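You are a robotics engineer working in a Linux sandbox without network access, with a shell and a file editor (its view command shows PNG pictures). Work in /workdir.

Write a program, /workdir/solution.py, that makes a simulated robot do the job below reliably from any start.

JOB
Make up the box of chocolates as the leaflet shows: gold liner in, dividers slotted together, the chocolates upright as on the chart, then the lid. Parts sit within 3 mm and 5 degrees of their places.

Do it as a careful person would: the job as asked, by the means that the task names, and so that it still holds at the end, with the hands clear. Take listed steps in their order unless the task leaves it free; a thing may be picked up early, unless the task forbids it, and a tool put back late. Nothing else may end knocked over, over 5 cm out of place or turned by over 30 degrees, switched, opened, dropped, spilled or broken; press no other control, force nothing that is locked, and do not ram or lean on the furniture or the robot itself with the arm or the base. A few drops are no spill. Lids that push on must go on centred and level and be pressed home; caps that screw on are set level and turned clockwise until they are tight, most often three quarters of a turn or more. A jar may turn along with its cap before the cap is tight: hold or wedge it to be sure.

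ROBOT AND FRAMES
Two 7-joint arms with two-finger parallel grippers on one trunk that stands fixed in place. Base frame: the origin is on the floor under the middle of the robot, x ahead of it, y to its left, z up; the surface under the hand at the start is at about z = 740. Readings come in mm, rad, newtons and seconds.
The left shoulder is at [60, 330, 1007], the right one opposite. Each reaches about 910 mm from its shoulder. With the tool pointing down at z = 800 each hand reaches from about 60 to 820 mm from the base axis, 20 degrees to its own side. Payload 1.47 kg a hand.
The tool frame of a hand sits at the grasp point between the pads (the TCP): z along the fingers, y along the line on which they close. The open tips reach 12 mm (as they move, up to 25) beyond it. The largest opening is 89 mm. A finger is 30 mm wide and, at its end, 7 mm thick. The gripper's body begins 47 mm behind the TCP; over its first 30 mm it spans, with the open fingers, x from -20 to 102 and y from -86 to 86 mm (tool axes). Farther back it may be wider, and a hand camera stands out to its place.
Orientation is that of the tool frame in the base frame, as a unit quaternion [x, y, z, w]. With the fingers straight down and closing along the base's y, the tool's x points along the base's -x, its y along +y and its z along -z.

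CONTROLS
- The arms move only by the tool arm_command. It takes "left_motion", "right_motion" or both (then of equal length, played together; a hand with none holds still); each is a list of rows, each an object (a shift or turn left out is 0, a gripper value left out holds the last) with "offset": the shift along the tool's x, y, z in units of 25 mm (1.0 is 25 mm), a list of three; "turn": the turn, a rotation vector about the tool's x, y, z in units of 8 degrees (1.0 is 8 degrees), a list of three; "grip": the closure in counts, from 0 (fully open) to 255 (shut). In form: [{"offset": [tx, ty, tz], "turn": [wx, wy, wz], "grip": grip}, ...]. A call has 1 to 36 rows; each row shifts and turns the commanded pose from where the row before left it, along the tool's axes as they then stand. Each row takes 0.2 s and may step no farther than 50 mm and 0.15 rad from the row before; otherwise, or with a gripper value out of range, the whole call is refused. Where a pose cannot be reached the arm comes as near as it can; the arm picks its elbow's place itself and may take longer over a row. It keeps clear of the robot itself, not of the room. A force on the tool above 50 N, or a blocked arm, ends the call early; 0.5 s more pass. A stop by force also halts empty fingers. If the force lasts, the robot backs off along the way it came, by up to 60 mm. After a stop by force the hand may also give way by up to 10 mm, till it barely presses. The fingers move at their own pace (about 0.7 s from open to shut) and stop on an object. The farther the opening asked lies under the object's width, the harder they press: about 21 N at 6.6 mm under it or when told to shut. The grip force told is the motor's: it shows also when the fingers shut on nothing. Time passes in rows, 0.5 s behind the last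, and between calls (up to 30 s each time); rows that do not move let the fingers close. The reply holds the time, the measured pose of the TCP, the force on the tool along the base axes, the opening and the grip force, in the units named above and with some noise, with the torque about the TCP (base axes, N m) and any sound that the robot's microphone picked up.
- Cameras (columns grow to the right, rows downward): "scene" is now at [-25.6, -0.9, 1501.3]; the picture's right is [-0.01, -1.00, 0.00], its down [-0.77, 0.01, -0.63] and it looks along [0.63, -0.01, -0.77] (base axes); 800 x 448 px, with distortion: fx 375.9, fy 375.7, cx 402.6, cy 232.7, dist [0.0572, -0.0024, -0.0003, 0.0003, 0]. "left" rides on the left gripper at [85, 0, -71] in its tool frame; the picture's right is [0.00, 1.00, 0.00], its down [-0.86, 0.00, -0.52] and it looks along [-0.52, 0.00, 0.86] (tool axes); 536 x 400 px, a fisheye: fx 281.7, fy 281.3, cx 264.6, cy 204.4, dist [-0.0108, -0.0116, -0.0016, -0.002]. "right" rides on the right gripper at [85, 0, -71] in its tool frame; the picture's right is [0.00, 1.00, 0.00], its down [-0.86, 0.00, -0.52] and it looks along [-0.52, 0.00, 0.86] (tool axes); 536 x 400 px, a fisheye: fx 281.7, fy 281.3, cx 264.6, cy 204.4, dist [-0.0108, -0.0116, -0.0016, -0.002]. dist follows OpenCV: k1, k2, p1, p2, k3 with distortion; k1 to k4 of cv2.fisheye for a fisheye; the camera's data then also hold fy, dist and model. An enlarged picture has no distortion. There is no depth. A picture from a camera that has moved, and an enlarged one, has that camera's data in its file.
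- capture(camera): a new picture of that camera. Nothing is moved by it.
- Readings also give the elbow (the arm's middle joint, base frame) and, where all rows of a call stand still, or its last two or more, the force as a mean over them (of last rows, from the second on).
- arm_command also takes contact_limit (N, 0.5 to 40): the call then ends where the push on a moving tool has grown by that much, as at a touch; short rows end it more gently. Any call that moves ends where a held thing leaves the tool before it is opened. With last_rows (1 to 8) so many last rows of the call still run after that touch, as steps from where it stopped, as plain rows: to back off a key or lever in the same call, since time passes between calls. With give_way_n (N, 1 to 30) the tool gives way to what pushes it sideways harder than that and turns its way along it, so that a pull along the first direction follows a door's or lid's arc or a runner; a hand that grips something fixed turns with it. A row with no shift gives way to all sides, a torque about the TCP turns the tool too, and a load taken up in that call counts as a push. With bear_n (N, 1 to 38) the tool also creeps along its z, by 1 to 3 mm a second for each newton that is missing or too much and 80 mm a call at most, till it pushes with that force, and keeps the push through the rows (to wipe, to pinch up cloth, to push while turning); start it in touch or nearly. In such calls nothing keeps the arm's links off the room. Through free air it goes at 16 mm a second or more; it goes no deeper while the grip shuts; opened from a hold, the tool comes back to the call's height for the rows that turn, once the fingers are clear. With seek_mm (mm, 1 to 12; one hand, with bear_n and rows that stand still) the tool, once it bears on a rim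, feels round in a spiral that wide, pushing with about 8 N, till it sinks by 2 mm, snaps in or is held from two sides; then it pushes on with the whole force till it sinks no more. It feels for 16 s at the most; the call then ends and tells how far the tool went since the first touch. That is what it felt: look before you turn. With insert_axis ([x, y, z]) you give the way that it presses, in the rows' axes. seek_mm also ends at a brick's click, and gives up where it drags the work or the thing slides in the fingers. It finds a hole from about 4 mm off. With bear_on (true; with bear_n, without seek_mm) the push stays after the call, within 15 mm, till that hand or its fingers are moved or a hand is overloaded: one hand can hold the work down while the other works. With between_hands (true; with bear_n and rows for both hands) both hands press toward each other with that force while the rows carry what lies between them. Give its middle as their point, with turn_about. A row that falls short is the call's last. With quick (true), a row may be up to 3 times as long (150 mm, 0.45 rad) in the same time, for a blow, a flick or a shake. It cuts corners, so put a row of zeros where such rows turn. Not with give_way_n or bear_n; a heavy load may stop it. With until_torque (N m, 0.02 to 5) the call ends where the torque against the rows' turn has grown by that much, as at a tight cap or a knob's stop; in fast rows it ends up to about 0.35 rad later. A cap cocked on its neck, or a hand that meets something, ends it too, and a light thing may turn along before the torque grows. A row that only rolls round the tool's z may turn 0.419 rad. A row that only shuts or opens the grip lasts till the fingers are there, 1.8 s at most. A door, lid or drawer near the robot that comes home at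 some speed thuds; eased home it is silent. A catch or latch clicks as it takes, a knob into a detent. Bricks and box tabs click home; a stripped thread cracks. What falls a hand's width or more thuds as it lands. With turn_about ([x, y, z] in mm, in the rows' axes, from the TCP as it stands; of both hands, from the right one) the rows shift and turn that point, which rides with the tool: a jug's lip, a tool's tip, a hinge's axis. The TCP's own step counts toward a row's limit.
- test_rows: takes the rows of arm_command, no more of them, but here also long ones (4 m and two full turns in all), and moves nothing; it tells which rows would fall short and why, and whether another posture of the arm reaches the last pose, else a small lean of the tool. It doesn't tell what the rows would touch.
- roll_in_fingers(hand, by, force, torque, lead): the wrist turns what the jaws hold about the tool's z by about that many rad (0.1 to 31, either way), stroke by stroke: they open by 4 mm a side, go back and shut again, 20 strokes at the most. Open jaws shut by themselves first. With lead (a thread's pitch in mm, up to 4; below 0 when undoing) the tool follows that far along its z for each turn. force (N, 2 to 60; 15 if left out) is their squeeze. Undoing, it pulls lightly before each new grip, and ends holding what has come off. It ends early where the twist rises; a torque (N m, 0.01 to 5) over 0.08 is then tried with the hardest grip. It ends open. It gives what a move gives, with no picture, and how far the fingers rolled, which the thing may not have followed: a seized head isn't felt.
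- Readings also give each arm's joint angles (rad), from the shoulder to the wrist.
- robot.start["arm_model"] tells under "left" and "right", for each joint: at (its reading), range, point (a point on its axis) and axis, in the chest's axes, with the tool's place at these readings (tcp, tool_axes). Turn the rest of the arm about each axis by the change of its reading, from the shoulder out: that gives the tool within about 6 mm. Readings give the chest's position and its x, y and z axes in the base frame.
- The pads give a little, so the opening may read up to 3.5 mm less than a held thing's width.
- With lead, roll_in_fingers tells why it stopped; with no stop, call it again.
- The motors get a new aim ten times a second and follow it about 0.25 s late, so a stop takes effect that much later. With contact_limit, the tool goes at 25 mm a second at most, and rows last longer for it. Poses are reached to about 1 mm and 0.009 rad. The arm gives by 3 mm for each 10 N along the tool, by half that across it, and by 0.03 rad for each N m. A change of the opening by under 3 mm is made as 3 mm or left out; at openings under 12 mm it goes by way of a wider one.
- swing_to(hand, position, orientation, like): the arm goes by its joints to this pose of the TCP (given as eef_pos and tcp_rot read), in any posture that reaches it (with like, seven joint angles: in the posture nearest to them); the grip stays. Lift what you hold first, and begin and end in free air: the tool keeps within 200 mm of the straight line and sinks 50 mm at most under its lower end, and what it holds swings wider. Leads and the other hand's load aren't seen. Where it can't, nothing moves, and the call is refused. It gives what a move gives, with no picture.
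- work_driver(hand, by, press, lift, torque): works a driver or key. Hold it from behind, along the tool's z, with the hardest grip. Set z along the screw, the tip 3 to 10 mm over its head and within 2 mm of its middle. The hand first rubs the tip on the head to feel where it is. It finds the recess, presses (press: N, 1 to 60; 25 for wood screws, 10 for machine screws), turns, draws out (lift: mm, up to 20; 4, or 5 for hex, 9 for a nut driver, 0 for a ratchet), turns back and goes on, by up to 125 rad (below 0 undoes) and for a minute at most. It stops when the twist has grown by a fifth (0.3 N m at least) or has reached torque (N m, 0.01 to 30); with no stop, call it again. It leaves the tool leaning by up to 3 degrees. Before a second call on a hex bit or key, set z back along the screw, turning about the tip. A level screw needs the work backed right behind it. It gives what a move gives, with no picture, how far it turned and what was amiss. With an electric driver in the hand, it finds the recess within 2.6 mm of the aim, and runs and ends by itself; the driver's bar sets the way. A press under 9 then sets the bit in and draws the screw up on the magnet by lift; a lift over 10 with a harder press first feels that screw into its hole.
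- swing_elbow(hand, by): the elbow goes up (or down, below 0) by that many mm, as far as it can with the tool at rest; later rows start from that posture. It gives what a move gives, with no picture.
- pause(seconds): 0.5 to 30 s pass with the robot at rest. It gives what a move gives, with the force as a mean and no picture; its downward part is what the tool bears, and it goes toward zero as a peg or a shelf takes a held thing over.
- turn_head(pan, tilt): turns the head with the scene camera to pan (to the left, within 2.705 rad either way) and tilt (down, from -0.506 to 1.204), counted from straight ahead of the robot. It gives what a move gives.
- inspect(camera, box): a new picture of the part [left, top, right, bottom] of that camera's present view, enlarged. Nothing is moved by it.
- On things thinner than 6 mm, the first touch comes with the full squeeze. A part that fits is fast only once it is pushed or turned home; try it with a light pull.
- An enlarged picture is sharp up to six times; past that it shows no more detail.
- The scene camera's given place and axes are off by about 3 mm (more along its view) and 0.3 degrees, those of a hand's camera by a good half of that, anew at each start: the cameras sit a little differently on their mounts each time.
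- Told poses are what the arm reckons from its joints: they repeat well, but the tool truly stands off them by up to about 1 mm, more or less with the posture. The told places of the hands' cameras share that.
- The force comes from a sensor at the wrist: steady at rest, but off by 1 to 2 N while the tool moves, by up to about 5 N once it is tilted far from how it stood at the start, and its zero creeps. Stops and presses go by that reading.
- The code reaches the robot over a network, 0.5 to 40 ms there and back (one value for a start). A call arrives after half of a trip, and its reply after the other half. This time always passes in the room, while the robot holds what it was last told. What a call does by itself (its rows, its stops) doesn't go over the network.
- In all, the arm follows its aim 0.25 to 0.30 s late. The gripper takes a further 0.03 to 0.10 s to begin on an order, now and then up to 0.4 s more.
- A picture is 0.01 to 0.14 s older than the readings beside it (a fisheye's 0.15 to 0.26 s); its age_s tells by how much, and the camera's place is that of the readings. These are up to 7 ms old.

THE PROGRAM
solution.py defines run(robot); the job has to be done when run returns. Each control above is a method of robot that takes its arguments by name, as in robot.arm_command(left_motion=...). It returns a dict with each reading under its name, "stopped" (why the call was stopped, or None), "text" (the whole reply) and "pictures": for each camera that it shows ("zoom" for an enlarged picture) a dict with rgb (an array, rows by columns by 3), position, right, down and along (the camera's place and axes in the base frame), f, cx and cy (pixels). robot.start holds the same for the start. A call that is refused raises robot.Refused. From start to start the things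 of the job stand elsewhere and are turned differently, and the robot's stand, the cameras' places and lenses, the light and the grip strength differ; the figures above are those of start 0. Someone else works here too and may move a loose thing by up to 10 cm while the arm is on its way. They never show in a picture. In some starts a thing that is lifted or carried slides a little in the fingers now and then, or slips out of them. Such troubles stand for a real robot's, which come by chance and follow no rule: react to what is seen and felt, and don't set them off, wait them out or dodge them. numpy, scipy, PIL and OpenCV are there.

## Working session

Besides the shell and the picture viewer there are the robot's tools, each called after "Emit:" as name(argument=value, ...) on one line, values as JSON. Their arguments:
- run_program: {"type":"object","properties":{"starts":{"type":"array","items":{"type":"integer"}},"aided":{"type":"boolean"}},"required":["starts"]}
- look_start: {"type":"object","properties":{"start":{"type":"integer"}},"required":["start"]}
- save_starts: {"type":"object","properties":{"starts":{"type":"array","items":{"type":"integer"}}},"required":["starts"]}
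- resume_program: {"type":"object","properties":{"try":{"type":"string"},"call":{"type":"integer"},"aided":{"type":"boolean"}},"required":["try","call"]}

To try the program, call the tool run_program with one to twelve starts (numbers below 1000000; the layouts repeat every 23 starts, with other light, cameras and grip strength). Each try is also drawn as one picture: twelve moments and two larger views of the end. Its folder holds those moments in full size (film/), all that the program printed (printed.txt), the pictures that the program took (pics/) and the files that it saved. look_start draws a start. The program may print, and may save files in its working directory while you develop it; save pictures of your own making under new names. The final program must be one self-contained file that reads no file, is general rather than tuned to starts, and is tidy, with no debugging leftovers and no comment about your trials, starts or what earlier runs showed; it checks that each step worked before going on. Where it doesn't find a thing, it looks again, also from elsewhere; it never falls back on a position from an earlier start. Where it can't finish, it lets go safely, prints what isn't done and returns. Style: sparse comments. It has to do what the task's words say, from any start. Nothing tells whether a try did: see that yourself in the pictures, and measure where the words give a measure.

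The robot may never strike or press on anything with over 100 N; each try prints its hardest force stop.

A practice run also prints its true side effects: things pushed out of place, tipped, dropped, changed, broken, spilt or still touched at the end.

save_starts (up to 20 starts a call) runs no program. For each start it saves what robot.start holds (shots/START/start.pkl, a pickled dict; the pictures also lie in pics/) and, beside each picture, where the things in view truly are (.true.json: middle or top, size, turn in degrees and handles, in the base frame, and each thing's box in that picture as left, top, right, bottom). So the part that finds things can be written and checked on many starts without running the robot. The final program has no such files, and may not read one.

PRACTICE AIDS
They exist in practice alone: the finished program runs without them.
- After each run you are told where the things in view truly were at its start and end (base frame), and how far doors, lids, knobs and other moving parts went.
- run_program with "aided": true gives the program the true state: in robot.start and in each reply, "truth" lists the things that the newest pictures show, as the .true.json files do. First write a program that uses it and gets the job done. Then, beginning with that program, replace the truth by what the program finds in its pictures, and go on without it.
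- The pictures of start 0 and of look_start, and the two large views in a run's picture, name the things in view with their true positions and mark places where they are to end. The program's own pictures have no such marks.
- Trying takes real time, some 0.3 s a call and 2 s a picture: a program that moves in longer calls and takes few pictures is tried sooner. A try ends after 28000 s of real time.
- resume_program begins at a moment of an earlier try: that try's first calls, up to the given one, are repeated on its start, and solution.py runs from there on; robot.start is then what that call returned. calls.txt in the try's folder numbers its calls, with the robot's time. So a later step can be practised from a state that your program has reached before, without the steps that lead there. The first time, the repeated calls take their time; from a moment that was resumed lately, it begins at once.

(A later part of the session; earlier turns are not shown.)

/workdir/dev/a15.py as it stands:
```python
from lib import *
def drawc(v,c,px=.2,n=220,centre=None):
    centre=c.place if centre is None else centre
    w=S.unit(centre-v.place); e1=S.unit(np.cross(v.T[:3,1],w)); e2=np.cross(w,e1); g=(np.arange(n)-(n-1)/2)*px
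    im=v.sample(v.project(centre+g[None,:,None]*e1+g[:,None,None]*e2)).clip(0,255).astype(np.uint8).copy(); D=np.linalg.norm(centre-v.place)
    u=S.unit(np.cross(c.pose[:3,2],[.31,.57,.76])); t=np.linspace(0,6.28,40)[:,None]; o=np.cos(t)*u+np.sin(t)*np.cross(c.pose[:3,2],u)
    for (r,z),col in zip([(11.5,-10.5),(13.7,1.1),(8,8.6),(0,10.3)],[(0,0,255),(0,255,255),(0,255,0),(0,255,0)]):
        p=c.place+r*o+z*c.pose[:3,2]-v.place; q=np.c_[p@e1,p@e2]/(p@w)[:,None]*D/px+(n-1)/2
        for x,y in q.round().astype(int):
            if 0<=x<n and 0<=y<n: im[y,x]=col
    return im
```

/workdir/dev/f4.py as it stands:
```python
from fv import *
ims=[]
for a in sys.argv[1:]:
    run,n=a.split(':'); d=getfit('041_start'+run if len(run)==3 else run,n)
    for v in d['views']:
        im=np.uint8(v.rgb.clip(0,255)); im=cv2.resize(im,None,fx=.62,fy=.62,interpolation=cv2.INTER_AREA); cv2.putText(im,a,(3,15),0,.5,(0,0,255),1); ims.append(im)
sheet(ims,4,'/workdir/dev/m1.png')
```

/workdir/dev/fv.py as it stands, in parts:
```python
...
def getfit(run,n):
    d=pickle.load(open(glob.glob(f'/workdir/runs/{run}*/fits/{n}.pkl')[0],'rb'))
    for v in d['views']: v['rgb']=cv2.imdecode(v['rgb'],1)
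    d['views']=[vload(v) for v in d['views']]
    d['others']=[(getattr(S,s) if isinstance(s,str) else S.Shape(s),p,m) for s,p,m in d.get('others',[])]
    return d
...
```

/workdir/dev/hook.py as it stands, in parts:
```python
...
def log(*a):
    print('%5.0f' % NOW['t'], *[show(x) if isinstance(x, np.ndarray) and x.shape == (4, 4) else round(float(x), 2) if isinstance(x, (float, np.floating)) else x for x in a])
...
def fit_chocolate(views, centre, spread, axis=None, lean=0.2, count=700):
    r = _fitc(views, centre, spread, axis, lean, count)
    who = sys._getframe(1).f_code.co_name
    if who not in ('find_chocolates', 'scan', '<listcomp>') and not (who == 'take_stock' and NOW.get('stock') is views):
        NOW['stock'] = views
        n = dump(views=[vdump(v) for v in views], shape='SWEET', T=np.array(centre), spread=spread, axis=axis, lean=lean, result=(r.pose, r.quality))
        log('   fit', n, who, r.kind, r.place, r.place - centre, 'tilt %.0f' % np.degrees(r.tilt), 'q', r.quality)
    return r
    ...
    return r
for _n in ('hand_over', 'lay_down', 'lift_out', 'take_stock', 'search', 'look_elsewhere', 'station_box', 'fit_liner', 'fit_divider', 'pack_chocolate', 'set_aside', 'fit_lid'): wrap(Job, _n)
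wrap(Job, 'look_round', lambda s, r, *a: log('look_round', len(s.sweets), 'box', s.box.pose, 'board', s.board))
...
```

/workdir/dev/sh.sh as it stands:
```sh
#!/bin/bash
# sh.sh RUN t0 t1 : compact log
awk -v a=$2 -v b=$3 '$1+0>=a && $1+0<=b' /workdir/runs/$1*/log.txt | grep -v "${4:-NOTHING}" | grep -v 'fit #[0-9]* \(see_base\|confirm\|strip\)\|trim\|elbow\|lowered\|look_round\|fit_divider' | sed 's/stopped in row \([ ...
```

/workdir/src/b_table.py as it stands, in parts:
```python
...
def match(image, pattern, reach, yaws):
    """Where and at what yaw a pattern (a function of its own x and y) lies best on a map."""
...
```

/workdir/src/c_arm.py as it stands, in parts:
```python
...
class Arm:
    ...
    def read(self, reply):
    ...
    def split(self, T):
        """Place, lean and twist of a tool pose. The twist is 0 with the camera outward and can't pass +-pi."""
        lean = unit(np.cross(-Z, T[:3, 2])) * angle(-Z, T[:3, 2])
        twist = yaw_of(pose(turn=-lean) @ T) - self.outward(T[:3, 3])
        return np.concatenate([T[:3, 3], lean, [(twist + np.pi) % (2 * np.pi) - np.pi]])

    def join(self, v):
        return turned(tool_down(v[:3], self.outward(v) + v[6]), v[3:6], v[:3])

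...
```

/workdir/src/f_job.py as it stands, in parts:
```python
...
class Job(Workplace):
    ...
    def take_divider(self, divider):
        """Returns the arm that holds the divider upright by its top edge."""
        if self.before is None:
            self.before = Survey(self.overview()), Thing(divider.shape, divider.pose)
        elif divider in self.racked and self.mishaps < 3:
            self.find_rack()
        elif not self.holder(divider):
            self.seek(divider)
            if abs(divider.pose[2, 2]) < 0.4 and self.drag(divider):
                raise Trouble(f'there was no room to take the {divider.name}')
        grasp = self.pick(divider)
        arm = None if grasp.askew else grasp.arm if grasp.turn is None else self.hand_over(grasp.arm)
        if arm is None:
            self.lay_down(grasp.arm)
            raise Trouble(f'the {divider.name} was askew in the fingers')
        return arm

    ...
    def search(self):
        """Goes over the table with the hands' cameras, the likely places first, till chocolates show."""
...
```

```bash
cd /workdir/dev && python3 f4.py 050_start153:252 050_start153:253 && cat fv.py && sed -n '1,/^class Chocolate/p' ../src/b_sweet.py
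```

```text
# fv.py RUN n n n : overlay of logged fits
from a15 import *
def getfit(run,n):
    d=pickle.load(open(glob.glob(f'/workdir/runs/{run}*/fits/{n}.pkl')[0],'rb'))
    for v in d['views']: v['rgb']=cv2.imdecode(v['rgb'],1)
    d['views']=[vload(v) for v in d['views']]
    d['others']=[(getattr(S,s) if isinstance(s,str) else S.Shape(s),p,m) for s,p,m in d.get('others',[])]
    return d
if __name__=='__main__':
    ims=[]; big=False
    for n in sys.argv[2:]:
        d=getfit(sys.argv[1],n); T=d['result'][0]
        for v in d['views']:
            if d['shape']=='SWEET': im=drawc(v,S.Chocolate(T[:3,3],T[:3,2]),.25,240)
            else: im=overlay(S,v,[(getattr(S,d['shape']),T)],1,d['others']); big=True
            cv2.putText(im,n,(3,15),0,.5,(0,255,255),1); ims.append(im)
    sheet(ims,min(len(ims),3 if big else 6),'/workdir/dev/m1.png')


# ---------------------------------------------------------------- the pose and kind of a chocolate

# Colours as (log red/green, log green/blue, log brightness beside its surroundings), with their spreads.
BROWN, CREAM = ((0.27, 0.25, -0.72), (0.11, 0.12, 0.36)), ((0.13, 0.25, 0.15), (0.08, 0.11, 0.3))
GLARE, BLEACHED = ((0.13, 0.11, -0.25), (0.07, 0.07, 0.3)), ((0.0, 0.05, 0.2), (0.07, 0.08, 0.2))
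DOMES = {'raspberry': (((1.15, 0.03, 0.0), (0.27, 0.14, 0.4)), 0.1), 'white': (CREAM, 0.0),
         'green tea': (((-0.1, 0.75, -0.1), (0.11, 0.17, 0.4)), 0.0), 'dark': (BROWN, 0.3),
         'gold foil': (((0.3, 1.0, 0.0), (0.11, 0.24, 0.5)), 0.05),
         'strawberry': (((0.52, -0.06, 0.1), (0.13, 0.13, 0.35)), 0.2)}
KINDS = list(DOMES)
HEIGHT = 21.0
FAINT_EDGE, RARE_COLOUR, SURE = 0.06, 0.4, 2.9


def hues(rgb):
    light = np.log(rgb + 12)
    return np.stack([light[..., 0] - light[..., 1], light[..., 1] - light[..., 2], light.max(-1)], -1)


def density(colours, middle, spread):
    return np.exp(-0.5 * (((colours - np.float32(middle)) / np.float32(spread)) ** 2).sum(-1)) / (15.75 * np.prod(spread))


def density_like(colours, samples):
    """How common each colour is among the samples, or among these in shadow."""
    cell = np.array([0.028, 0.028, 0.12])
    counts = np.zeros((72, 72, 32))
    index = np.clip((colours.reshape(-1, 3) + [0.4, 0.5, 2.4]) / cell, 0, np.array(counts.shape) - 1)
    for shade, share in ((0, 0.6), (3, 0.27), (5, 0.13)):
        at = np.maximum(np.rint(index[samples.ravel()]).astype(int) - [0, 0, shade], 0)
        np.add.at(counts, tuple(at.T), share / max(len(at), 1) / cell.prod())
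    return ndimage.map_coordinates(ndimage.gaussian_filter(counts, 1.0), index.T, order=1).reshape(samples.shape)


@functools.cache
def outlines(depth):
    """For each angle (3 degrees apart) between a chocolate's axis and the way to the camera, as complex numbers:
    its whole outline, that of the part in front (dome or cup), and where the second stands apart from the first."""
    circle = np.exp(2j * np.pi * np.arange(40) / 40)
    cup = [(11.5, -10.5), (14.0, 1.1)]
    dome = [(12.85 * np.cos(a), 2.5 + 7.8 * np.sin(a)) for a in np.radians(np.arange(-10, 90, 10))]

    def hull(rings, a):
        r, z = np.array(rings).T[..., None]
        x, y = r * circle.real, r * circle.imag
        p = (x * np.cos(a) + z * np.sin(a) + 1j * y) * depth / (depth + x * np.sin(a) - z * np.cos(a))
        p = p.ravel()[cv2.convexHull(np.float32([p.real.ravel(), p.imag.ravel()]).T.copy(), returnPoints=False)[:, 0]]
        p = np.append(p, p[0])
        way = np.append(0, np.cumsum(abs(np.diff(p))))
        return np.interp(np.linspace(0, way[-1], 48, endpoint=False), way, p)

    angles = np.radians(np.arange(0, 181, 3))
    whole = np.array([hull(cup + dome, a) for a in angles])
    front = np.array([hull(dome if a < np.pi / 2 else cup, a) for a in angles])
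    side = unit_complex(np.roll(whole, -1, 1) - whole)[:, None]
    inside = ((front[:, :, None] - whole[:, None]) * side.conj()).imag.min(2)
    return whole, front, np.clip(inside / 1.5, 0, 1)


def unit_complex(z):
    return z / np.maximum(abs(z), 1e-9)


class Patch:
    """The part of a picture round a chocolate, seen straight on, with its edges and colours."""
    PIXEL, SIZE = 0.4, 140

    def __init__(self, view, centre):
        self.place, self.depth = view.place, np.linalg.norm(centre - view.place)
        along = unit(centre - view.place)
        right = unit(np.cross(view.T[:3, 1], along))
        self.axes = np.stack([right, np.cross(along, right), along], 1)
        grid = (np.arange(self.SIZE) - (self.SIZE - 1) / 2) * self.PIXEL
        points = centre + grid[None, :, None] * right + grid[:, None, None] * self.axes[:, 1]
        uv = view.project(points)
        scale = view.f / self.depth
        rgb = view.sample(uv, cv2.GaussianBlur(view.rgb, (0, 0), max(0.5, 0.2 * scale)))
        seen = view.inside(uv, 0) & ~np.kron(view.hidden(points[1::4, 1::4], 1.0), np.ones((4, 4), bool))
        colours, radius = hues(rgb), np.hypot(grid[:, None], grid)
        self.share = view.inside(uv, 0)[radius < 16].mean()
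        around = seen & (abs(radius - 23) < 4)
        colours[..., 2] -= np.median(colours[around, 2]) if around.any() else 5.0
        cream = density(colours, *CREAM)
        brown = density(colours, *BROWN)
        parts = [brown, 0.75 * brown + 0.25 * density(colours, *GLARE)]
        parts += [density(colours, *colour) * (1 - trim) + cream * trim for colour, trim in DOMES.values()]
        parts[2 + KINDS.index('white')] += 0.25 * density(colours, *BLEACHED) * (rgb.max(-1) > 225)
        gy, gx = np.gradient(cv2.GaussianBlur(np.log(rgb + 12), (0, 0), 1.0), axis=(0, 1))
        steep = (gx * gx + gy * gy).sum(-1)
        weight = seen / (steep + (FAINT_EDGE * min(1.0, 0.3 * scale + 0.2)) ** 2)
        self.lines = np.float32(np.stack([(gx * gx - gy * gy).sum(-1) * weight, 2 * (gx * gy).sum(-1) * weight, seen], -1))
        ground = np.minimum(density_like(colours, around), 20)[..., None]
        odds = np.log((np.stack(parts, -1) + RARE_COLOUR) / (ground + RARE_COLOUR))
        odds[..., 2 + KINDS.index('dark')] += 2.5 * (np.minimum(steep * weight, 0.8) - 0.45)
        self.sums = np.float32(np.cumsum(odds * seen[..., None], 1) - odds * seen[..., None] / 2) * self.PIXEL
        self.outlines = outlines(round(1.1 ** round(np.log(self.depth) / np.log(1.1))))

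    def blur(self, mm):
        self.maps = [cv2.GaussianBlur(self.lines, (0, 0), mm / self.PIXEL) * np.float32([1 + mm, 1 + mm, 1]),
                     self.sums[..., :4].copy(), self.sums[..., 4:].copy()]

    def trace(self, line):
        """Along a closed line: how well each piece lies on an edge, and the sums of the odds within it."""
        step = (np.roll(line, -1, 1) - np.roll(line, 1, 1)) / 2
        uv = np.float32(np.stack([line.real, line.imag], -1) / self.PIXEL + (self.SIZE - 1) / 2)
        lines, *sums = [cv2.remap(m, uv, None, cv2.INTER_LINEAR, borderMode=cv2.BORDER_REPLICATE) for m in self.maps]
        across = -step ** 2 / abs(step)
        on = across.real * lines[..., 0] + across.imag * lines[..., 1] - 0.3 * abs(step) * lines[..., 2]
        return on, np.einsum('ij,ijk->ik', step.imag, np.concatenate(sums, -1))

    def score(self, centres, axes):
        """For each pose: how well it lies on the edges, and how well the colours suit each kind."""
        c, a = (centres - self.place) @ self.axes, axes @ self.axes
        facing = -(a * unit(c)).sum(1)
        a = a + facing[:, None] * unit(c)
        index = np.rint(np.degrees(np.arccos(np.clip(facing, -1, 1))) / 3).astype(int)
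        turn, middle = [(v * self.depth / c[:, 2])[:, None] for v in (unit_complex(a[:, 0] + 1j * a[:, 1]), c[:, 0] + 1j * c[:, 1])]
        whole, front, apart = (table[index] for table in self.outlines)
        (outer, whole), (inner, front) = self.trace(middle + turn * whole), self.trace(middle + turn * front)
        colour = np.where(index[:, None] < 30, front[:, 2:] + (whole - front)[:, :1], front[:, 1:2] + (whole - front)[:, 2:])
        return (outer.sum(1) + (inner * apart).sum(1)) / 90, colour / 600


class Chocolate(Thing):
```

View /workdir/dev/m1.png

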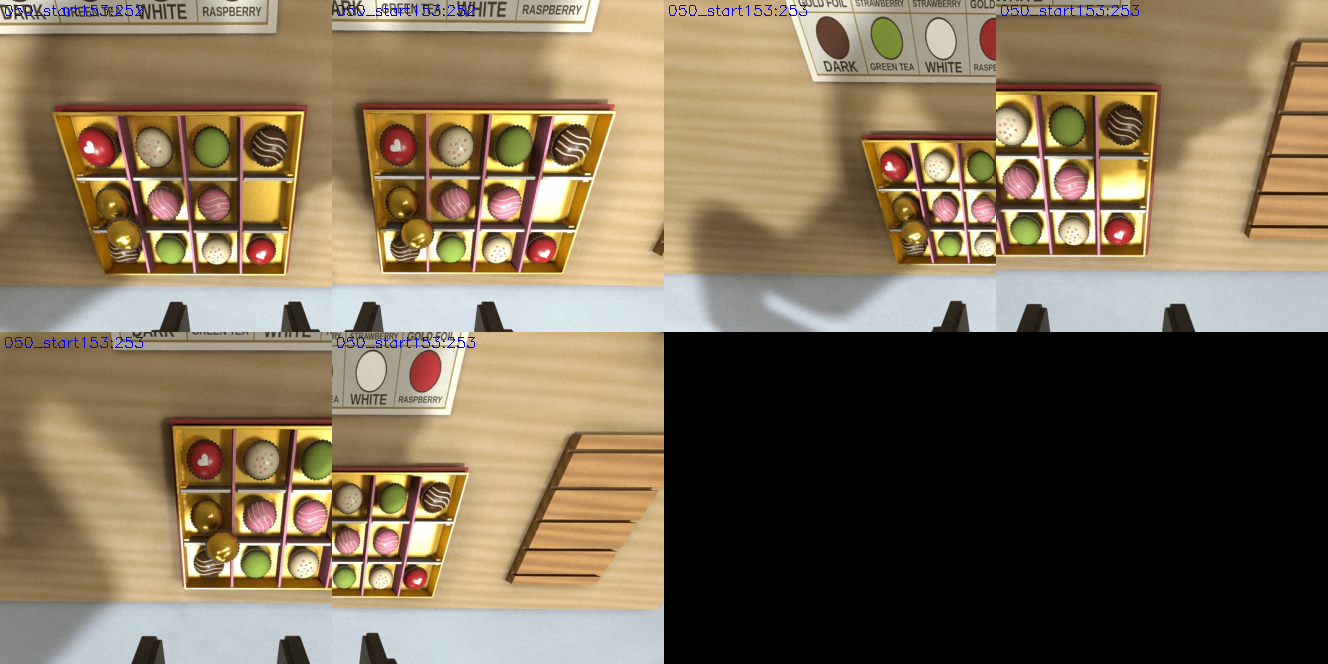

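```bash
cd /workdir/dev && cat > t9.py <<'E'
from fv import *
import time
np.set_printoptions(precision=1,suppress=True)
for n in (252,253):
    V=getfit('050_start153',n)['views']; eye=np.mean([v.place for v in V],0); print(n,[v.place for v in V])
    for nm,c in (('gold top',[548,53,782]),('dark',[526,63,764]),('gold',[567,63,764]),('straw',[568.6,-20.8,764.1]),('straw2',[568.3,20.5,764.1]),('green',[609.3,-20.5,764.1])):
        c=np.array(c,float); t=time.time()
        a=S.fit_chocolate(V,c,[3,3,.05 if 'top' not in nm else 2],S.Z,.01); b=S.fit_chocolate(V,c,[3,3,1.5]); e=S.fit_chocolate(V,c+[5,4,3],[4,4,4],count=80); f=S.fit_chocolate(V,c+[0,0,14],[2,2,3])
        print('  ',nm,*['| %s %s t%.0f q%.1f'%(s.kind and s.kind[:4],s.place-c,np.degrees(s.tilt),s.quality) for s in (a,b,e,f)],'%.1fs'%(time.time()-t))
E
python3 t9.py; cat ../runs/050*/log.txt | grep "  stock" | awk '{print}' | sed 's/.*stock //' | python3 -c "
import sys,re,collections
bad=[]
for l in sys.stdin:
    m=re.match(r'(\S+) (.*?) \[(.*)\] (\S+) (\S+)',l.strip()); i,k,p,t,q=m.groups(); p=[float(x) for x in p.split()]
    if i=='None' or float(t)>5.7 or sum(x*x for x in p)**.5>2.6: bad.append(l.strip())
print(len(bad)); 
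print('\n'.join(b for b in bad if not b.startswith('None'))[:2600])"
```

```text
252 [array([624.4, -40.6, 972.8]), array([624.3,  41.5, 973.1])]
   gold top | gold [ 0.  -2.4 -1.1] t0 q2.1 | gold [ 0.2 -2.3 -0.9] t2 q2.2 | gold [ 0.4 -2.   1. ] t17 q1.2 | gold [ 0.6 -2.6  0. ] t1 q2.2 0.5s
   dark | dark [ 0.5 -0.8 -0. ] t0 q1.1 | dark [-0.4 -0.3 -1. ] t43 q1.9 | dark [ 1.6 -0.9  0.7] t45 q1.5 | dark [ 2.7 -1.5  2.6] t46 q1.3 0.5s
   gold | gold [ 1.1  0.7 -0. ] t1 q1.8 | gold [ 0.8  1.2 -2.3] t9 q2.0 | gold [ 0.9  1.1 -1.9] t11 q2.1 | gold [ 1.   1.1 -1.1] t4 q1.8 0.4s
   straw | stra [-0.  -0.6  0. ] t1 q2.7 | stra [-0.2 -0.8 -0.4] t16 q2.8 | stra [-0.2 -0.3 -0.5] t7 q2.6 | stra [ 0.5 -0.5  3.2] t3 q3.0 0.4s
   straw2 | stra [ 0.3 -0.1 -0. ] t1 q2.7 | stra [ 0.1 -0.  -1. ] t15 q2.9 | stra [ 0.6 -0.3 -1.2] t9 q2.7 | stra [ 0.5 -0.2  3.1] t6 q2.8 0.4s
   green | gree [1. 0. 0.] t1 q4.9 | gree [ 0.9 -0.   0.7] t7 q5.0 | gree [1.1 0.2 2.8] t17 q4.5 | gree [ 1.  -0.2  3.4] t14 q4.5 0.4s
253 [array([ 634.6,  -49.3, 1013.8]), array([ 634.6,  -49.3, 1013.8]), array([ 634.3,   49.7, 1015.2]), array([ 634.3,   49.7, 1015.2])]
   gold top | gold [ 0.2 -2.1 -1.2] t1 q2.3 | gold [ 0.  -2.1 -1.6] t6 q2.3 | gold [-1.3 -1.3 -5.6] t20 q1.5 | gold [ 0.5 -2.6 -0.2] t4 q2.3 0.5s
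   dark | dark [ 0.4 -0.6 -0. ] t1 q1.3 | dark [ 1.4 -1.   0.2] t43 q1.9 | dark [ 3.  -1.4  3.8] t47 q1.5 | dark [ 0.6 -0.9  4.7] t74 q1.0 0.4s
   gold | gold [ 1.4  0.5 -0. ] t0 q2.0 | gold [1.3 0.1 0.1] t5 q2.1 | gold [1.8 0.  0.8] t14 q2.1 | gold [ 2.6 -0.4  3.6] t13 q1.9 0.4s
   straw | stra [-0.1 -0.4  0. ] t0 q3.3 | stra [ 0.2 -0.6  1.5] t19 q3.5 | stra [ 0.3 -0.4  0.9] t19 q3.2 | stra [ 0.5 -0.6  3.3] t16 q3.5 0.9s
   straw2 | stra [ 0.5 -0.4 -0. ] t1 q3.5 | stra [ 0.3 -0.4 -1.5] t11 q3.5 | stra [ 0.5 -0.4 -1.4] t7 q3.5 | stra [ 0.7 -0.5 -0.2] t4 q3.5 0.9s
   green | gree [ 0.8 -0.1  0. ] t1 q4.6 | gree [ 1.  -0.3  0.9] t11 q4.7 | gree [1.3 0.2 0.5] t9 q4.2 | gree [ 1.2 -0.6  4. ] t9 q4.3 1.0s
75
4 gold foil [-2.16 -2.1  -0.  ] 0.16 3.6
5 strawberry [0.83 0.1  2.54] 16.25 3.47
5 strawberry [ 0.71 -0.53  3.62] 20.11 3.39
5 strawberry [0.63 0.1  3.31] 12.83 3.42
5 strawberry [ 0.96 -0.51  4.73] 7.51 3.34
5 strawberry [ 0.09 -0.06  1.07] 10.99 3.51
5 strawberry [-0.16  0.03  2.38] 10.54 3.5
5 strawberry [ 0.3  -0.06  3.11] 9.14 3.43
5 strawberry [0.82 0.61 1.78] 9.45 3.31
4 dark [ 2.75 -2.18  1.58] 26.69 2.88
6 strawberry [1.34 0.03 3.88] 8.94 3.56
6 strawberry [-3.   -2.84 -0.  ] 0.43 4.14
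3 dark [ 1.94 -0.09  2.75] 27.29 4.13
3 dark [0.75 0.4  0.99] 26.54 4.15
8 dark [0.37 2.79 0.  ] 0.19 3.23
8 dark [-3.31 -2.55 -0.01] 0.39 3.42
8 dark [-1.03 -0.8   3.2 ] 13.37 3.19
8 dark [-1.71  0.53  2.27] 18.81 3.39
3 dark [ 0.79 -0.63  3.55] 33.08 4.46
3 dark [-2.1   1.22  2.84] 35.13 3.14
3 dark [-3.21  0.27  2.53] 29.82 3.1
3 dark [-2.78 -0.49  3.07] 30.72 3.0
3 dark [-1.5  -3.11  0.01] 0.36 4.74
8 dark [ 2.95 -0.51 -0.02] 0.72 4.52
6 strawberry [ 0.18 -0.02  0.45] 10.93 3.63
8 dark [ 3.03 -0.2   0.01] 0.2 4.5
```

```bash
cd /workdir && python3 - <<'E'
import glob,re,collections,numpy as np
st=collections.defaultdict(list); la=collections.defaultdict(list)
for f in glob.glob('runs/050*/log.txt')+glob.glob('runs/040*/log.txt'):
    L=open(f).read().split('\n')
    if '153' in f: L=[l for l in L if l[:5].strip().isdigit() and int(l[:5])<1600]
    for n,l in enumerate(L):
        m=re.search(r'stock (\d+) (.*?) \[(.*)\] (\S+) (\S+)',l)
        if m: st[m[2]].append(float(m[5]))
        m=re.search(r'landed \[(.*?)\] \[.*\] (.*) (\S+)$',l)
        if m:
            la[m[2]].append(float(m[3]))
            if 'TROUBLE' in L[n+1]: print(f[5:17],l[:5],m[1],m[2],m[3])
for nm,D in (('stock',st),('landed',la)):
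    for k,v in D.items(): print(nm,k,len(v),np.percentile(v,[0,5,25,50]).round(2))
E
for s in 156 161 160; do echo == $s; grep "TROUBLE\|DROP\|TRUE\|lift out\|search$\|set_aside" runs/050_start$s/log.txt | sed 's/  */ /g; s/ in the fingers//; s/TROUBLE //; s/ pack_chocolate//; s/ of [0-9]*//; s/\.0,/,/g' | grep -v "slipped" | cut -c1-110 | paste -sd'|'; done
```

```text
050_start161  1505 -3.31  3.78 -0.01 dark 1.78
050_start161  1652 -5.66  0.41 -0.   dark 1.62
050_start161  1775 -5.79  0.24 -0.01 dark 1.48
050_start161  2022  3.32 -5.03  0.   dark 2.87
050_start160  1351 -3.71  0.08  0.02 dark 3.52
050_start160  1470 -5.55 -1.61  0.   dark 3.55
050_start160  1609 -4.56 -1.15  0.   dark 3.67
050_start160  1751 -4.54  0.59 -0.   dark 2.99
050_start157  1353 -4.79 -0.43  0.03 dark 0.21
stock green tea 238 [3.82 4.67 4.94 5.16]
stock raspberry 219 [3.74 3.99 4.12 4.29]
stock gold foil 217 [2.33 2.92 3.26 3.46]
stock white 178 [3.28 4.34 4.91 5.21]
stock strawberry 186 [3.15 3.36 3.55 3.72]
stock dark 109 [3.   3.38 4.44 4.71]
landed gold foil 47 [2.62 2.89 3.22 3.33]
landed green tea 48 [3.88 4.3  4.58 4.78]
landed raspberry 48 [2.76 2.82 3.08 3.2 ]
landed white 46 [3.6  4.38 4.85 5.17]
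landed strawberry 50 [2.39 2.51 2.8  3.  ]
landed dark 57 [0.21 1.75 3.42 3.74]
== 156
 62 DROP box at row 12 station_box| 78 TRUE ('red box b', [432, -79, 746], -90, 0)| 137 DROP liner at row 11 look_past| 153 TRUE ('gold line', [618, 73, 758], -88, 0)| 177 DROP liner at row 1 look_past| 191 TRUE ('gold line', [598, 50, 758], -88, 0)| 449 TRUE ('gold line', [434, -78, 753], -90, 0)| 512 TRUE ('gold line', [434, -78, 753], -90, 0)| 554 the short divider is not| 567 TRUE ('gold line', [434, -78, 753], -90, 0)| 632 TRUE ('gold line', [434, -78, 753], -90, 0)| 684 the short divider was askew| 697 TRUE ('gold line', [434, -78, 753], -90, 0)| 891 TRUE ('gold line', [434, -78, 753], -90, 0)| 960 set_aside| 993 TRUE ('gold line', [434, -78, 753], -90, 0)| 1060 DROP chocolate green tea at row 12| 1075 TRUE ('green tea', [513, 12, 753], -87, 90)| 1093 no hand can take the chocolate| 1105 TRUE ('green tea', [513, 12, 753], -87, 90)| 1123 no hand can take the chocolate| 1135 TRUE ('green tea', [513, 12, 753], -87, 90)| 1196 set_aside| 1287 set_aside| 1336 DROP chocolate white at row 20| 1354 TRUE ('white cho', [475, -57, 756], -6, 0)| 1417 set_aside| 1441 DROP chocolate strawberry at row 11| 1457 TRUE ('strawberr', [435, -58, 756], -85, 0) ('strawberr', [423, -4, 776], 173, 11)| 1516 set_aside| 1638 set_aside| 1673 search| 1723 no hand can take the chocolate| 1734 TRUE ('strawberr', [433, -99, 756], -125, 0) ('strawberr', [435, -58, 756], -85, 0)| 1795 lift out [ 0.33 0.58 23.98] 17.6 0.0| 1820 lift out [-1.2 1.51 21.77] 26.3 24.3| 1820 set_aside| 1898 search| 1938 set_aside| 1962 set_aside| 1988 DROP chocolate green tea at row 3| 2004 TRUE ('green tea', [543, -16, 758], -174, 0)| 2068 DROP lid at row 14 look_past| 2085 TRUE| 2110 DROP lid at row 2 look_past| 2125 TRUE
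== 161
 60 DROP box at row 1 station_box| 76 TRUE ('red box b', [481, 6, 752], 84, 4)| 131 the liner is not| 143 TRUE ('red box b', [434, 0, 746], 90, 0)| 178 TRUE ('red box b', [434, 0, 746], 90, 0)| 202 DROP liner at row 3 look_past| 216 TRUE ('gold line', [719, 210, 758], -90, 0)| 244 DROP liner at row 4 lower| 259 TRUE ('gold line', [434, 6, 759], -89, 3)| 273 no hand can take the liner| 288 TRUE ('gold line', [434, 6, 759], -89, 3)| 565 TRUE ('gold line', [435, 1, 753], -90, 0)| 714 set_aside| 820 set_aside| 842 DROP chocolate white at row 5| 858 TRUE ('white cho', [475, 103, 750], 125, 0)| 895 set_aside| 956 set_aside| 1051 set_aside| 1100 set_aside| 1155 DROP chocolate dark at row 15| 1171 TRUE ('dark choc', [397, 56, 759], -179, 90) ('dark choc', [750, 384, 758], -42, 0)| 1201 lift out [ 2.79 3.92 35.73] 18.0 0.0| 1217 lift out [-4.42 2.3 34.2 ] 17.1 0.0| 1234 lift out [ 4.38 4.59 34.2 ] 17.7 0.0| 1253 lift out [ 5.71 -4.57 27.97] 25.2 25.9| 1253 set_aside| 1340 DROP chocolate dark at row 16| 1357 TRUE ('dark choc', [395, 62, 759], -129, 90) ('dark choc', [538, 35, 758], -69, 0)| 1390 lift out [ 1.2 1.2 30.69] 17.1 0.1| 1407 lift out [ 0.02 -0.34 29.8 ] 23.7 21.5| 1407 set_aside| 1441 set_aside| 1505 a chocolate doesn't sit right in its cell| 1517 TRUE ('dark choc', [477, -62, 756], -75, 0) ('dark choc', [390, 64, 759], 114, 90)| 1548 lift out [-2.29 -2.29 32.64] 18.0 0.0| 1569 lift out [ 2.63 -1.48 33.13] 16.5 0.0| 1588 lift out [-2.79 -2.11 33.43] 16.5 0.0| 1608 lift out [-2.43 3.22 22.34] 20.7 11.1| 1608 set_aside| 1652 a chocolate doesn't sit right in its cell| 1664 TRUE ('dark choc', [477, -63, 756], -75, 0) ('dark choc', [390, 62, 759], 151, 90)| 1696 lift out [-3.22 -1.9 33.35] 15.9 0.0| 1712 lift out [ 1.39 -2.57 35.17] 17.7 0.1| 1731 lift out [-3.75 -0.49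 22.84] 20.7 10.1| 1731 set_aside| 1775 a chocolate doesn't sit right in its cell| 1787 TRUE ('dark choc', [477, -62, 756], -75, 0) ('dark choc', [391, 63, 759], 150, 90)| 1823 lift out [-3.06 -1.24 32.52] 15.9 0.1| 1841 lift out [ 0.33 -2.3 35.33] 17.1 0.1| 1861 lift out [-3.23 2.31 36.64] 17.1 0.1| 1877 lift out [-0.42 2. 33.93] 17.7 0.0| 1877 a chocolate doesn't come outits cell| 1890 TRUE ('dark choc', [477, -63, 756], -75, 0) ('dark choc', [392, 67, 759], 168, 90)| 1927 lift out [-3.09 -4.22 37.36] 17.7 0.0| 1941 lift out [ 5.53 -3.14 33.83] 16.5 0.0| 1956 lift out [-3.29 -4.67 37.35] 17.7 0.2| 1978 lift out [-5.24 3.23 29.04] 24.3 25.3| 1978 set_aside| 2022 a chocolate doesn't sit right in its cell| 2034 TRUE ('dark choc', [477, -63, 756], -75, 0) ('dark choc', [400, 56, 758], -180, 130)| 2067 lift out [ 4.56 6.57 36.67] 18.0 0.0| 2087 lift out [-6.41 1.74 32.26] 17.7 0.1| 2106 lift out [ 3.55 7.07 36.21] 17.7 0.1| 2126 lift out [ 5.6 -3.49 32.84] 18.9 0.1| 2126 a chocolate doesn't come outits cell| 2139 TRUE ('dark choc', [395, 61, 758], -142, 130) ('dark choc', [477, -63, 756], -75, 0)| 2182 DROP lid at row 15 look_past| 2199 TRUE| 2221 DROP lid at row 0 look_past| 2236 TRUE
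== 160
 57 DROP box at row 12 station_box| 73 TRUE ('red box b', [471, -36, 752], 69, 3)| 129 DROP liner at row 5 look_past| 143 TRUE ('gold line', [694, 225, 774], 37, 14)| 179 DROP liner at row 2 lower| 195 TRUE ('gold line', [427, -42, 763], -91, 0)| 570 set_aside| 595 DROP chocolate green tea at row 4| 609 TRUE ('green tea', [477, -67, 756], 138, 0)| 697 set_aside| 773 DROP chocolate strawberry at row 9| 788 TRUE ('strawberr', [482, 88, 750], 5, 0) ('strawberr', [664, 242, 758], -3, 0)| 913 set_aside| 938 DROP chocolate white at row 11| 954 TRUE ('white cho', [477, -26, 756], -62, 0)| 981 lift out [ 1.32 8.61 40.44] 17.9 0.1| 1002 lift out [-9.38 1.27 36.16] 17.9 0.0| 1024 lift out [ 2.49 9.63 40.48] 17.9 0.1| 1044 lift out [ 9.73 -1.26 26.16] 26.0 25.8| 1044 set_aside| 1109 set_aside| 1178 set_aside| 1234 DROP chocolate dark at row 16| 1251 TRUE ('dark choc', [393, 17, 756], 28, 0) ('dark choc', [514, -43, 754], -107, 72)| 1312 set_aside| 1351 a chocolate doesn't sit right in its cell| 1361 TRUE ('dark choc', [393, 17, 756], 28, 0) ('dark choc', [478, -107, 759], -61, 90)| 1391 lift out [-1.77 -1.08 36.56] 16.3 0.1| 1408 lift out [ 2.17 -1.12 33.78] 16.3 0.1| 1429 lift out [ 0.63 -2.15 30.87] 25.3 24.4| 1429 set_aside| 1470 a chocolate doesn't sit right in its cell| 1482 TRUE ('dark choc', [475, -110, 759], -59, 90) ('dark choc', [392, 17, 756], 28, 0)| 1520 lift out [-4.17 3.72 37.09] 17.7 0.1| 1536 lift out [-3.68 -4.51 33.79] 16.1 0.0| 1561 lift out [-2.86 2.41 30.57] 24.4 24.0| 1561 set_aside| 1609 a chocolate doesn't sit right in its cell| 1619 TRUE ('dark choc', [476, -109, 759], -69, 90) ('dark choc', [392, 17, 756], 28, 0)| 1653 lift out [-1.05 1.62 28.75] 24.8 23.4| 1653 set_aside| 1673 search| 1751 a chocolate doesn't sit right in its cell| 1762 TRUE ('dark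 choc', [475, -107, 759], -41, 90) ('dark choc', [392, 17, 756], 28, 0)| 1800 lift out [-1.66 0.58 31.04] 22.8 14.4| 1800 set_aside| 1820 search| 1897 set_aside| 1906 search| 1984 DROP lid at row 6 look_past| 1998 TRUE| 2024 DROP lid at row 4 look_past| 2043 TRUE
```

```bash
cd /workdir && dev/sh.sh 050_start161 1608 1655 | grep "fit\|picked\|landed" | cut -c1-120; dev/sh.sh 050_start160 1429 1472 | grep "fit\|picked\|landed"| cut -c1-120; dev/sh.sh 050_start160 1251 1352 | grep "fit\|picked\|landed\|aside"| cut -c1-120;  dev/sh.sh 050_start161 2139 2165 | grep "fit\|dark"
```

```text
 1608 picked left w 20.7 N 11.1 split [ 0. 0. -0. -0.9] stretch 355 turn 0.0
 1621 fit #247 take_stock raspberry [393.56 -61.47 755.58] [-0.51 0.26 -0.01] tilt 0 q 3.94
 1628 fit #248 locate dark [334.96 67.06 750.59] [2.65 1.1 0.09] tilt 39 q 4.2
 1628 fit #249 locate dark [334.63 66.02 750.49] [-0.32 -1.08 -0.01] tilt 0 q 3.6
 1631 fit #250 locate dark [332.5 66.17 750.47] [-2.13 0.15 -0.03] tilt 22 q 3.53
 1631 fit #251 locate dark [331.91 66.23 750.5 ] [-0.6 0.07 0. ] tilt 0 q 2.83
 1631 fit #252 locate dark [333.85 65.93 751.09] [ 1.93 -0.31 0.58] tilt 29 q 3.46
 1631 fit #253 locate dark [334.4 66.12 750.5 ] [ 0.59 -0.06 0. ] tilt 0 q 2.68
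 1641 picked left w 26.7 N 10.1 split [ 0. -0. 0. 0.5] stretch 305 turn None
 1643 fit #255 see_load dark [393.46 64.53 794.18] [-0.1 0.08 4.38] tilt 3 q 2.71
 1652 fit #256 pack_chocolate dark [387.54 64.61 755.83] [-5.66 0.41 -0. ] tilt 0 q 1.62
 1652 landed [-5.66 0.41 -0. ] [-0.43 -0.05 0. ] dark 1.62
 1429 picked right w 25.3 N 24.4 split [-0. 0. 0. -0.5] stretch 399 turn 0.0
 1441 fit #228 take_stock raspberry [ 391.78 -109.57 756.73] [0.07 0.2 0.01] tilt 0 q 3.71
 1448 fit #229 locate dark [ 471.33 -174.3 750.16] [-5.21 -0.45 -0.34] tilt 30 q 3.43
 1448 fit #230 locate dark [ 471.22 -174.28 750.5 ] [-0.18 0.15 -0. ] tilt 0 q 2.74
 1451 fit #231 locate dark [ 468.1 -176.81 751.06] [-3.13 -2.53 0.57] tilt 26 q 4.46
 1451 fit #232 locate dark [ 466.86 -176.89 750.5 ] [-0.87 -0.06 -0. ] tilt 0 q 4.09
 1451 fit #233 locate dark [ 469.49 -176.42 752.82] [2.63 0.47 2.32] tilt 19 q 3.56
 1451 fit #234 locate dark [ 469.73 -175.21 750.51] [0.82 0.33 0.01] tilt 0 q 2.53
 1461 picked right w 28.1 N 15.0 split [ 0. -0. 0. -0.36] stretch 362 turn None
 1464 fit #236 see_load dark [ 476.17 -109.79 796.28] [-0.1 0.02 5.48] tilt 0 q 2.7
 1470 fit #237 pack_chocolate dark [ 470.03 -111.64 756.66] [-5.55 -1.61 0. ] tilt 1 q 3.55
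 1470 landed [-5.55 -1.61 0. ] [-0.24 0.9 0. ] dark 3.55
 1261 fit #207 take_stock raspberry [ 392.6 -109.8 756.75] [0.22 0.32 0. ] tilt 0 q 3.65
 1299 fit #209 locate dark [513.15 -43.46 756.01] [0.1 0.06 2.03] tilt 16 q 3.78
 1303 fit #210 locate dark [513.48 -43.51 756.25] [ 0.33 -0.05 0.24] tilt 19 q 3.92
 1303 fit #211 locate dark [513.19 -43.39 756.04] [-0.29 0.12 -0.21] tilt 12 q 3.7
 1312 picked right w 26.9 N 10.3 split [ 0. -0.42 0. -0.56] stretch 383 turn 0.0
 1312 set_aside
 1324 fit #212 locate dark [562.9 -39.5 758.13] [ 2.44 2.53 -0.37] tilt 32 q 2.98
 1324 fit #213 locate dark [563. -39.38 758.51] [-0.03 0.21 0.01] tilt 1 q 2.62
 1327 fit #214 locate dark [560.72 -41.51 759.13] [-2.27 -2.13 0.62] tilt 21 q 3.61
 1327 fit #215 locate dark [560.17 -42.19 758.5 ] [-0.21 -0.47 0.01] tilt 0 q 2.87
 1327 fit #216 locate dark [562.05 -40.73 760.06] [1.89 1.46 1.56] tilt 20 q 2.59
 1327 fit #218 locate dark [562.96 -40.15 758.51] [ 0.75 -0.52 0.02] tilt 0 q 2.06
 1338 picked right w 26.9 N 9.7 split [ 0. -0. 0. 0.] stretch 505 turn None
 1340 fit #220 see_load dark [ 476.86 -110.7 796.41] [-0.12 0.11 5.99] tilt 4 q 2.77
 1351 fit #221 pack_chocolate dark [ 472.56 -110.17 756.25] [-3.71 0.08 0.02] tilt 1 q 3.52
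 1351 landed [-3.71 0.08 0.02] [-0.84 -0.12 0. ] dark 3.52
 2139 TRUE ('dark choc', [395, 61, 758], -142, 130) ('dark choc', [477, -63, 756], -75, 0)
 2150 fit #303 take_stock raspberry [393.33 -60.94 755.73] [-0.83 0.15 0.02] tilt 1 q 3.93
 2150 stock 8 dark [-0.2 -0.44 0.02] 0.22 4.8
 2150 stock 3 dark [-1.21 -2.12 0.01] 0.37 3.46
 2157 fit #305 take_stock raspberry [393.3 -60.92 755.73] [-0.73 0.12 0. ] tilt 0 q 3.84
 2157 stock 8 dark [-0.18 -0.37 0.02] 0.21 4.8
 2157 stock 3 dark [ 0.25 -2.32 -0.01] 0.29 3.39
 2157 fit_lid
```

```bash
cd /workdir; wc -l src/*.py dev/hook.py; cat mk.sh; cat dev/hook.py
```

```text
   173 src/a_geom.py
   194 src/b_fit.py
    90 src/b_parts.py
   171 src/b_sweet.py
   188 src/b_table.py
   110 src/b_vstrip.py
   187 src/c_arm.py
   108 src/d_grasp.py
   398 src/e_place.py
   490 src/f_job.py
   115 dev/hook.py
  2224 total
#!/bin/bash
cd /workdir; cat src/*.py dev/hook.py "$@" > solution.py; python3 -c "import ast;ast.parse(open('solution.py').read())"


# ======== dev hooks
import sys, pickle, time, json, glob, os, traceback
np.set_printoptions(precision=2, suppress=True, linewidth=220)
NOW = {'t': 0, 'n': 0, 'fits': []}
_read = Arm.read
def _r(self, reply):
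    _read(self, reply); self.reply = reply; NOW['t'] = reply['time_s']
    if reply.get('stopped'): log('   stop', self.side, reply['stopped'][:110], self.tool[:3, 3], 'F', self.force, 'w', self.opening)
    for k in reply:
        if 'out of reach' in k: log('   REACH', k, str(reply[k])[:200], reply[self.side + '_joint angles'])
Arm.read = _r
def log(*a):
    print('%5.0f' % NOW['t'], *[show(x) if isinstance(x, np.ndarray) and x.shape == (4, 4) else round(float(x), 2) if isinstance(x, (float, np.floating)) else x for x in a])
def keep(name, obj):
    pickle.dump(obj, open(name + '.pkl', 'wb'))
def vdump(v):
    return dict(rgb=v.rgb.astype(np.uint8), f=v.f, centre=v.centre, T=v.T, screens=[(s.blocks, p) for s, p in v.screens])
def show(T):
    return '%s %s' % (np.round(T[:3, 3], 2), np.round(np.degrees(rotvec(T)), 2))
def sname(shape):
    return next((k for k, v in globals().items() if v is shape), None)
def truth():
    layout = int(os.getcwd().split('start')[-1].split('_')[0].split('/')[0]) % 23
    seen = {}
    for f in glob.glob(f'/workdir/shots/{layout}/pics/*.true.json'):
        for t in json.load(open(f))['things']: seen[(t['name'], tuple(t['centre']))] = t
    return [seen[k] for k in sorted(seen)]
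_fit, _fitc = sure_fit, fit_chocolate
def dump(**k):
    NOW['n'] += 1
    os.makedirs('fits', exist_ok=True)
    for v in k['views']:
        v['rgb'] = cv2.imencode('.jpg', v['rgb'], [cv2.IMWRITE_JPEG_QUALITY, 97, cv2.IMWRITE_JPEG_SAMPLING_FACTOR, cv2.IMWRITE_JPEG_SAMPLING_FACTOR_444])[1]
    keep('fits/%d' % NOW['n'], k)
    return '#%d' % NOW['n']
def sure_fit(views, shape, T, spread, others=(), pivot=None):
    r = _fit(views, shape, T, spread, others, pivot)
    who = sys._getframe(1).f_code.co_name
    if sname(shape) and who not in ('find', 'find_board', 'fit_strip'):
        n = dump(views=[vdump(v) for v in views], shape=sname(shape), T=T, spread=spread, pivot=pivot, others=[(sname(s) or s.blocks, p, m) for s, p, m in others], result=r)
        log('   fit', n, who, sname(shape), inv(T) @ r[0] if pivot is None else inv(pivot) @ r[0] @ inv(T) @ pivot, 'q', r[1])
    return r
def fit_chocolate(views, centre, spread, axis=None, lean=0.2, count=700):
    r = _fitc(views, centre, spread, axis, lean, count)
    who = sys._getframe(1).f_code.co_name
    if who not in ('find_chocolates', 'scan', '<listcomp>') and not (who == 'take_stock' and NOW.get('stock') is views):
        NOW['stock'] = views
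        n = dump(views=[vdump(v) for v in views], shape='SWEET', T=np.array(centre), spread=spread, axis=axis, lean=lean, result=(r.pose, r.quality))
        log('   fit', n, who, r.kind, r.place, r.place - centre, 'tilt %.0f' % np.degrees(r.tilt), 'q', r.quality)
    return r
def _note(self, *a):
    log(' ', *a)
    if a[0] == 'TROUBLE':
        NOW['troubles'] = NOW.get('troubles', 0) + 1
        if NOW['troubles'] > NOW.get('limit', 11): raise RuntimeError('too many troubles')
Job.note = _note
def wrap(cls, name, after=None):
    f = getattr(cls, name)
    def g(self, *a, **k):
        if after is None: log(name, *[x.name for x in a if isinstance(x, Thing)], *[x.place for x in a if isinstance(x, Thing) and x.pose is not None])
        r = f(self, *a, **k)
        if after: after(self, r, *a)
        return r
    setattr(cls, name, g)
_strip = find_strip
def find_strip(views, shape, line, sweep, others, taken):
    t0 = time.time(); r = _strip(views, shape, line, sweep, others, taken)
    log('   fit', dump(views=[vdump(v) for v in views], shape=sname(shape), line=line, taken=taken, truth=NOW.get('truth'), others=[(sname(s) or s.blocks, p, m) for s, p, m in others], result=r), 'strip', '%.0f s' % (time.time() - t0))
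    return r
for _n in ('hand_over', 'lay_down', 'lift_out', 'take_stock', 'search', 'look_elsewhere', 'station_box', 'fit_liner', 'fit_divider', 'pack_chocolate', 'set_aside', 'fit_lid'): wrap(Job, _n)
wrap(Job, 'look_round', lambda s, r, *a: log('look_round', len(s.sweets), 'box', s.box.pose, 'board', s.board))
wrap(Job, 'pick', lambda s, g, *a: log('  picked', g.arm.side, 'w', g.arm.opening, 'N', g.arm.squeeze, 'split', g.arm.split(g.tool)[3:], 'stretch %.0f' % g.arm.stretch(g.tool), 'turn', g.turn))
def _kept(s, r, *a):
    NOW['sv'] = NOW.get('sv', 0) + 1
    keep('survey%d' % NOW['sv'], dict(views=[vdump(v) for v in s.survey.views], board=s.board, before=s.before and ([vdump(v) for v in s.before[0].views], sname(s.before[1].shape), s.before[1].pose), things=[(t.name, t.pose, t in s.packed) for t in s.things]))
wrap(Job, 'look_round', _kept)
_trim = Arm.trim
def trim(self, goal, *a, **k):
    t = NOW['t']; r = _trim(self, goal, *a, **k)
    if NOW['t'] - t > 5 or not r: log('   trim', r, '%.0fs' % (NOW['t'] - t), goal[:3, 3] - self.tool[:3, 3], 1000 * rotvec(goal @ inv(self.tool)))
    return r
Arm.trim = trim
_raise = Arm.raise_elbow
def raise_elbow(self, sway):
    e, t, T = self.elbow, NOW['t'], self.tool; _raise(self, sway)
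    if NOW['t'] > t: log('   elbow', self.side, e, self.elbow, '%.1fs' % (NOW['t'] - t), gap(T, self.tool)[0], self.reply[self.side + '_joint angles'])
Arm.raise_elbow = raise_elbow
_scan = Job.scan
def scan(self, views, middle, reach):
    t0 = time.time(); r = _scan(self, views, middle, reach)
    n = dump(views=[vdump(v) for v in views], shape='SCAN', middle=middle, reach=reach, truth=NOW.get('truth'))
    log('   scan', n, '%.0f s' % (time.time() - t0), [(s.kind, s.place.round().tolist(), round(np.degrees(s.tilt)), round(float(s.quality), 1)) for s in r if self.cell_of(s, 3) is None])
    return r
Job.scan = scan
_look = Arm.look
def look(self, points):
    before = self.tool; r = _look(self, points)
    if NOW.get('v'): log('      look', inv(before) @ r[0].tool, inv(before) @ r[-1].tool, len(r))
    return r
Arm.look = look
_run = run
def run(robot):
    sys.stdout = open('log.txt', 'w', buffering=1)
    inspect = robot.inspect
    def looked(**k):
        r = inspect(**k); NOW['truth'] = r.get('truth'); NOW.setdefault('seen', []).extend(NOW['truth'] or []); return r
    robot.inspect = looked
    t0 = time.time()
    try:
        _run(robot)
    except Exception:
        traceback.print_exc(file=sys.stdout)
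    log('end, real %.0f s' % (time.time() - t0))
```

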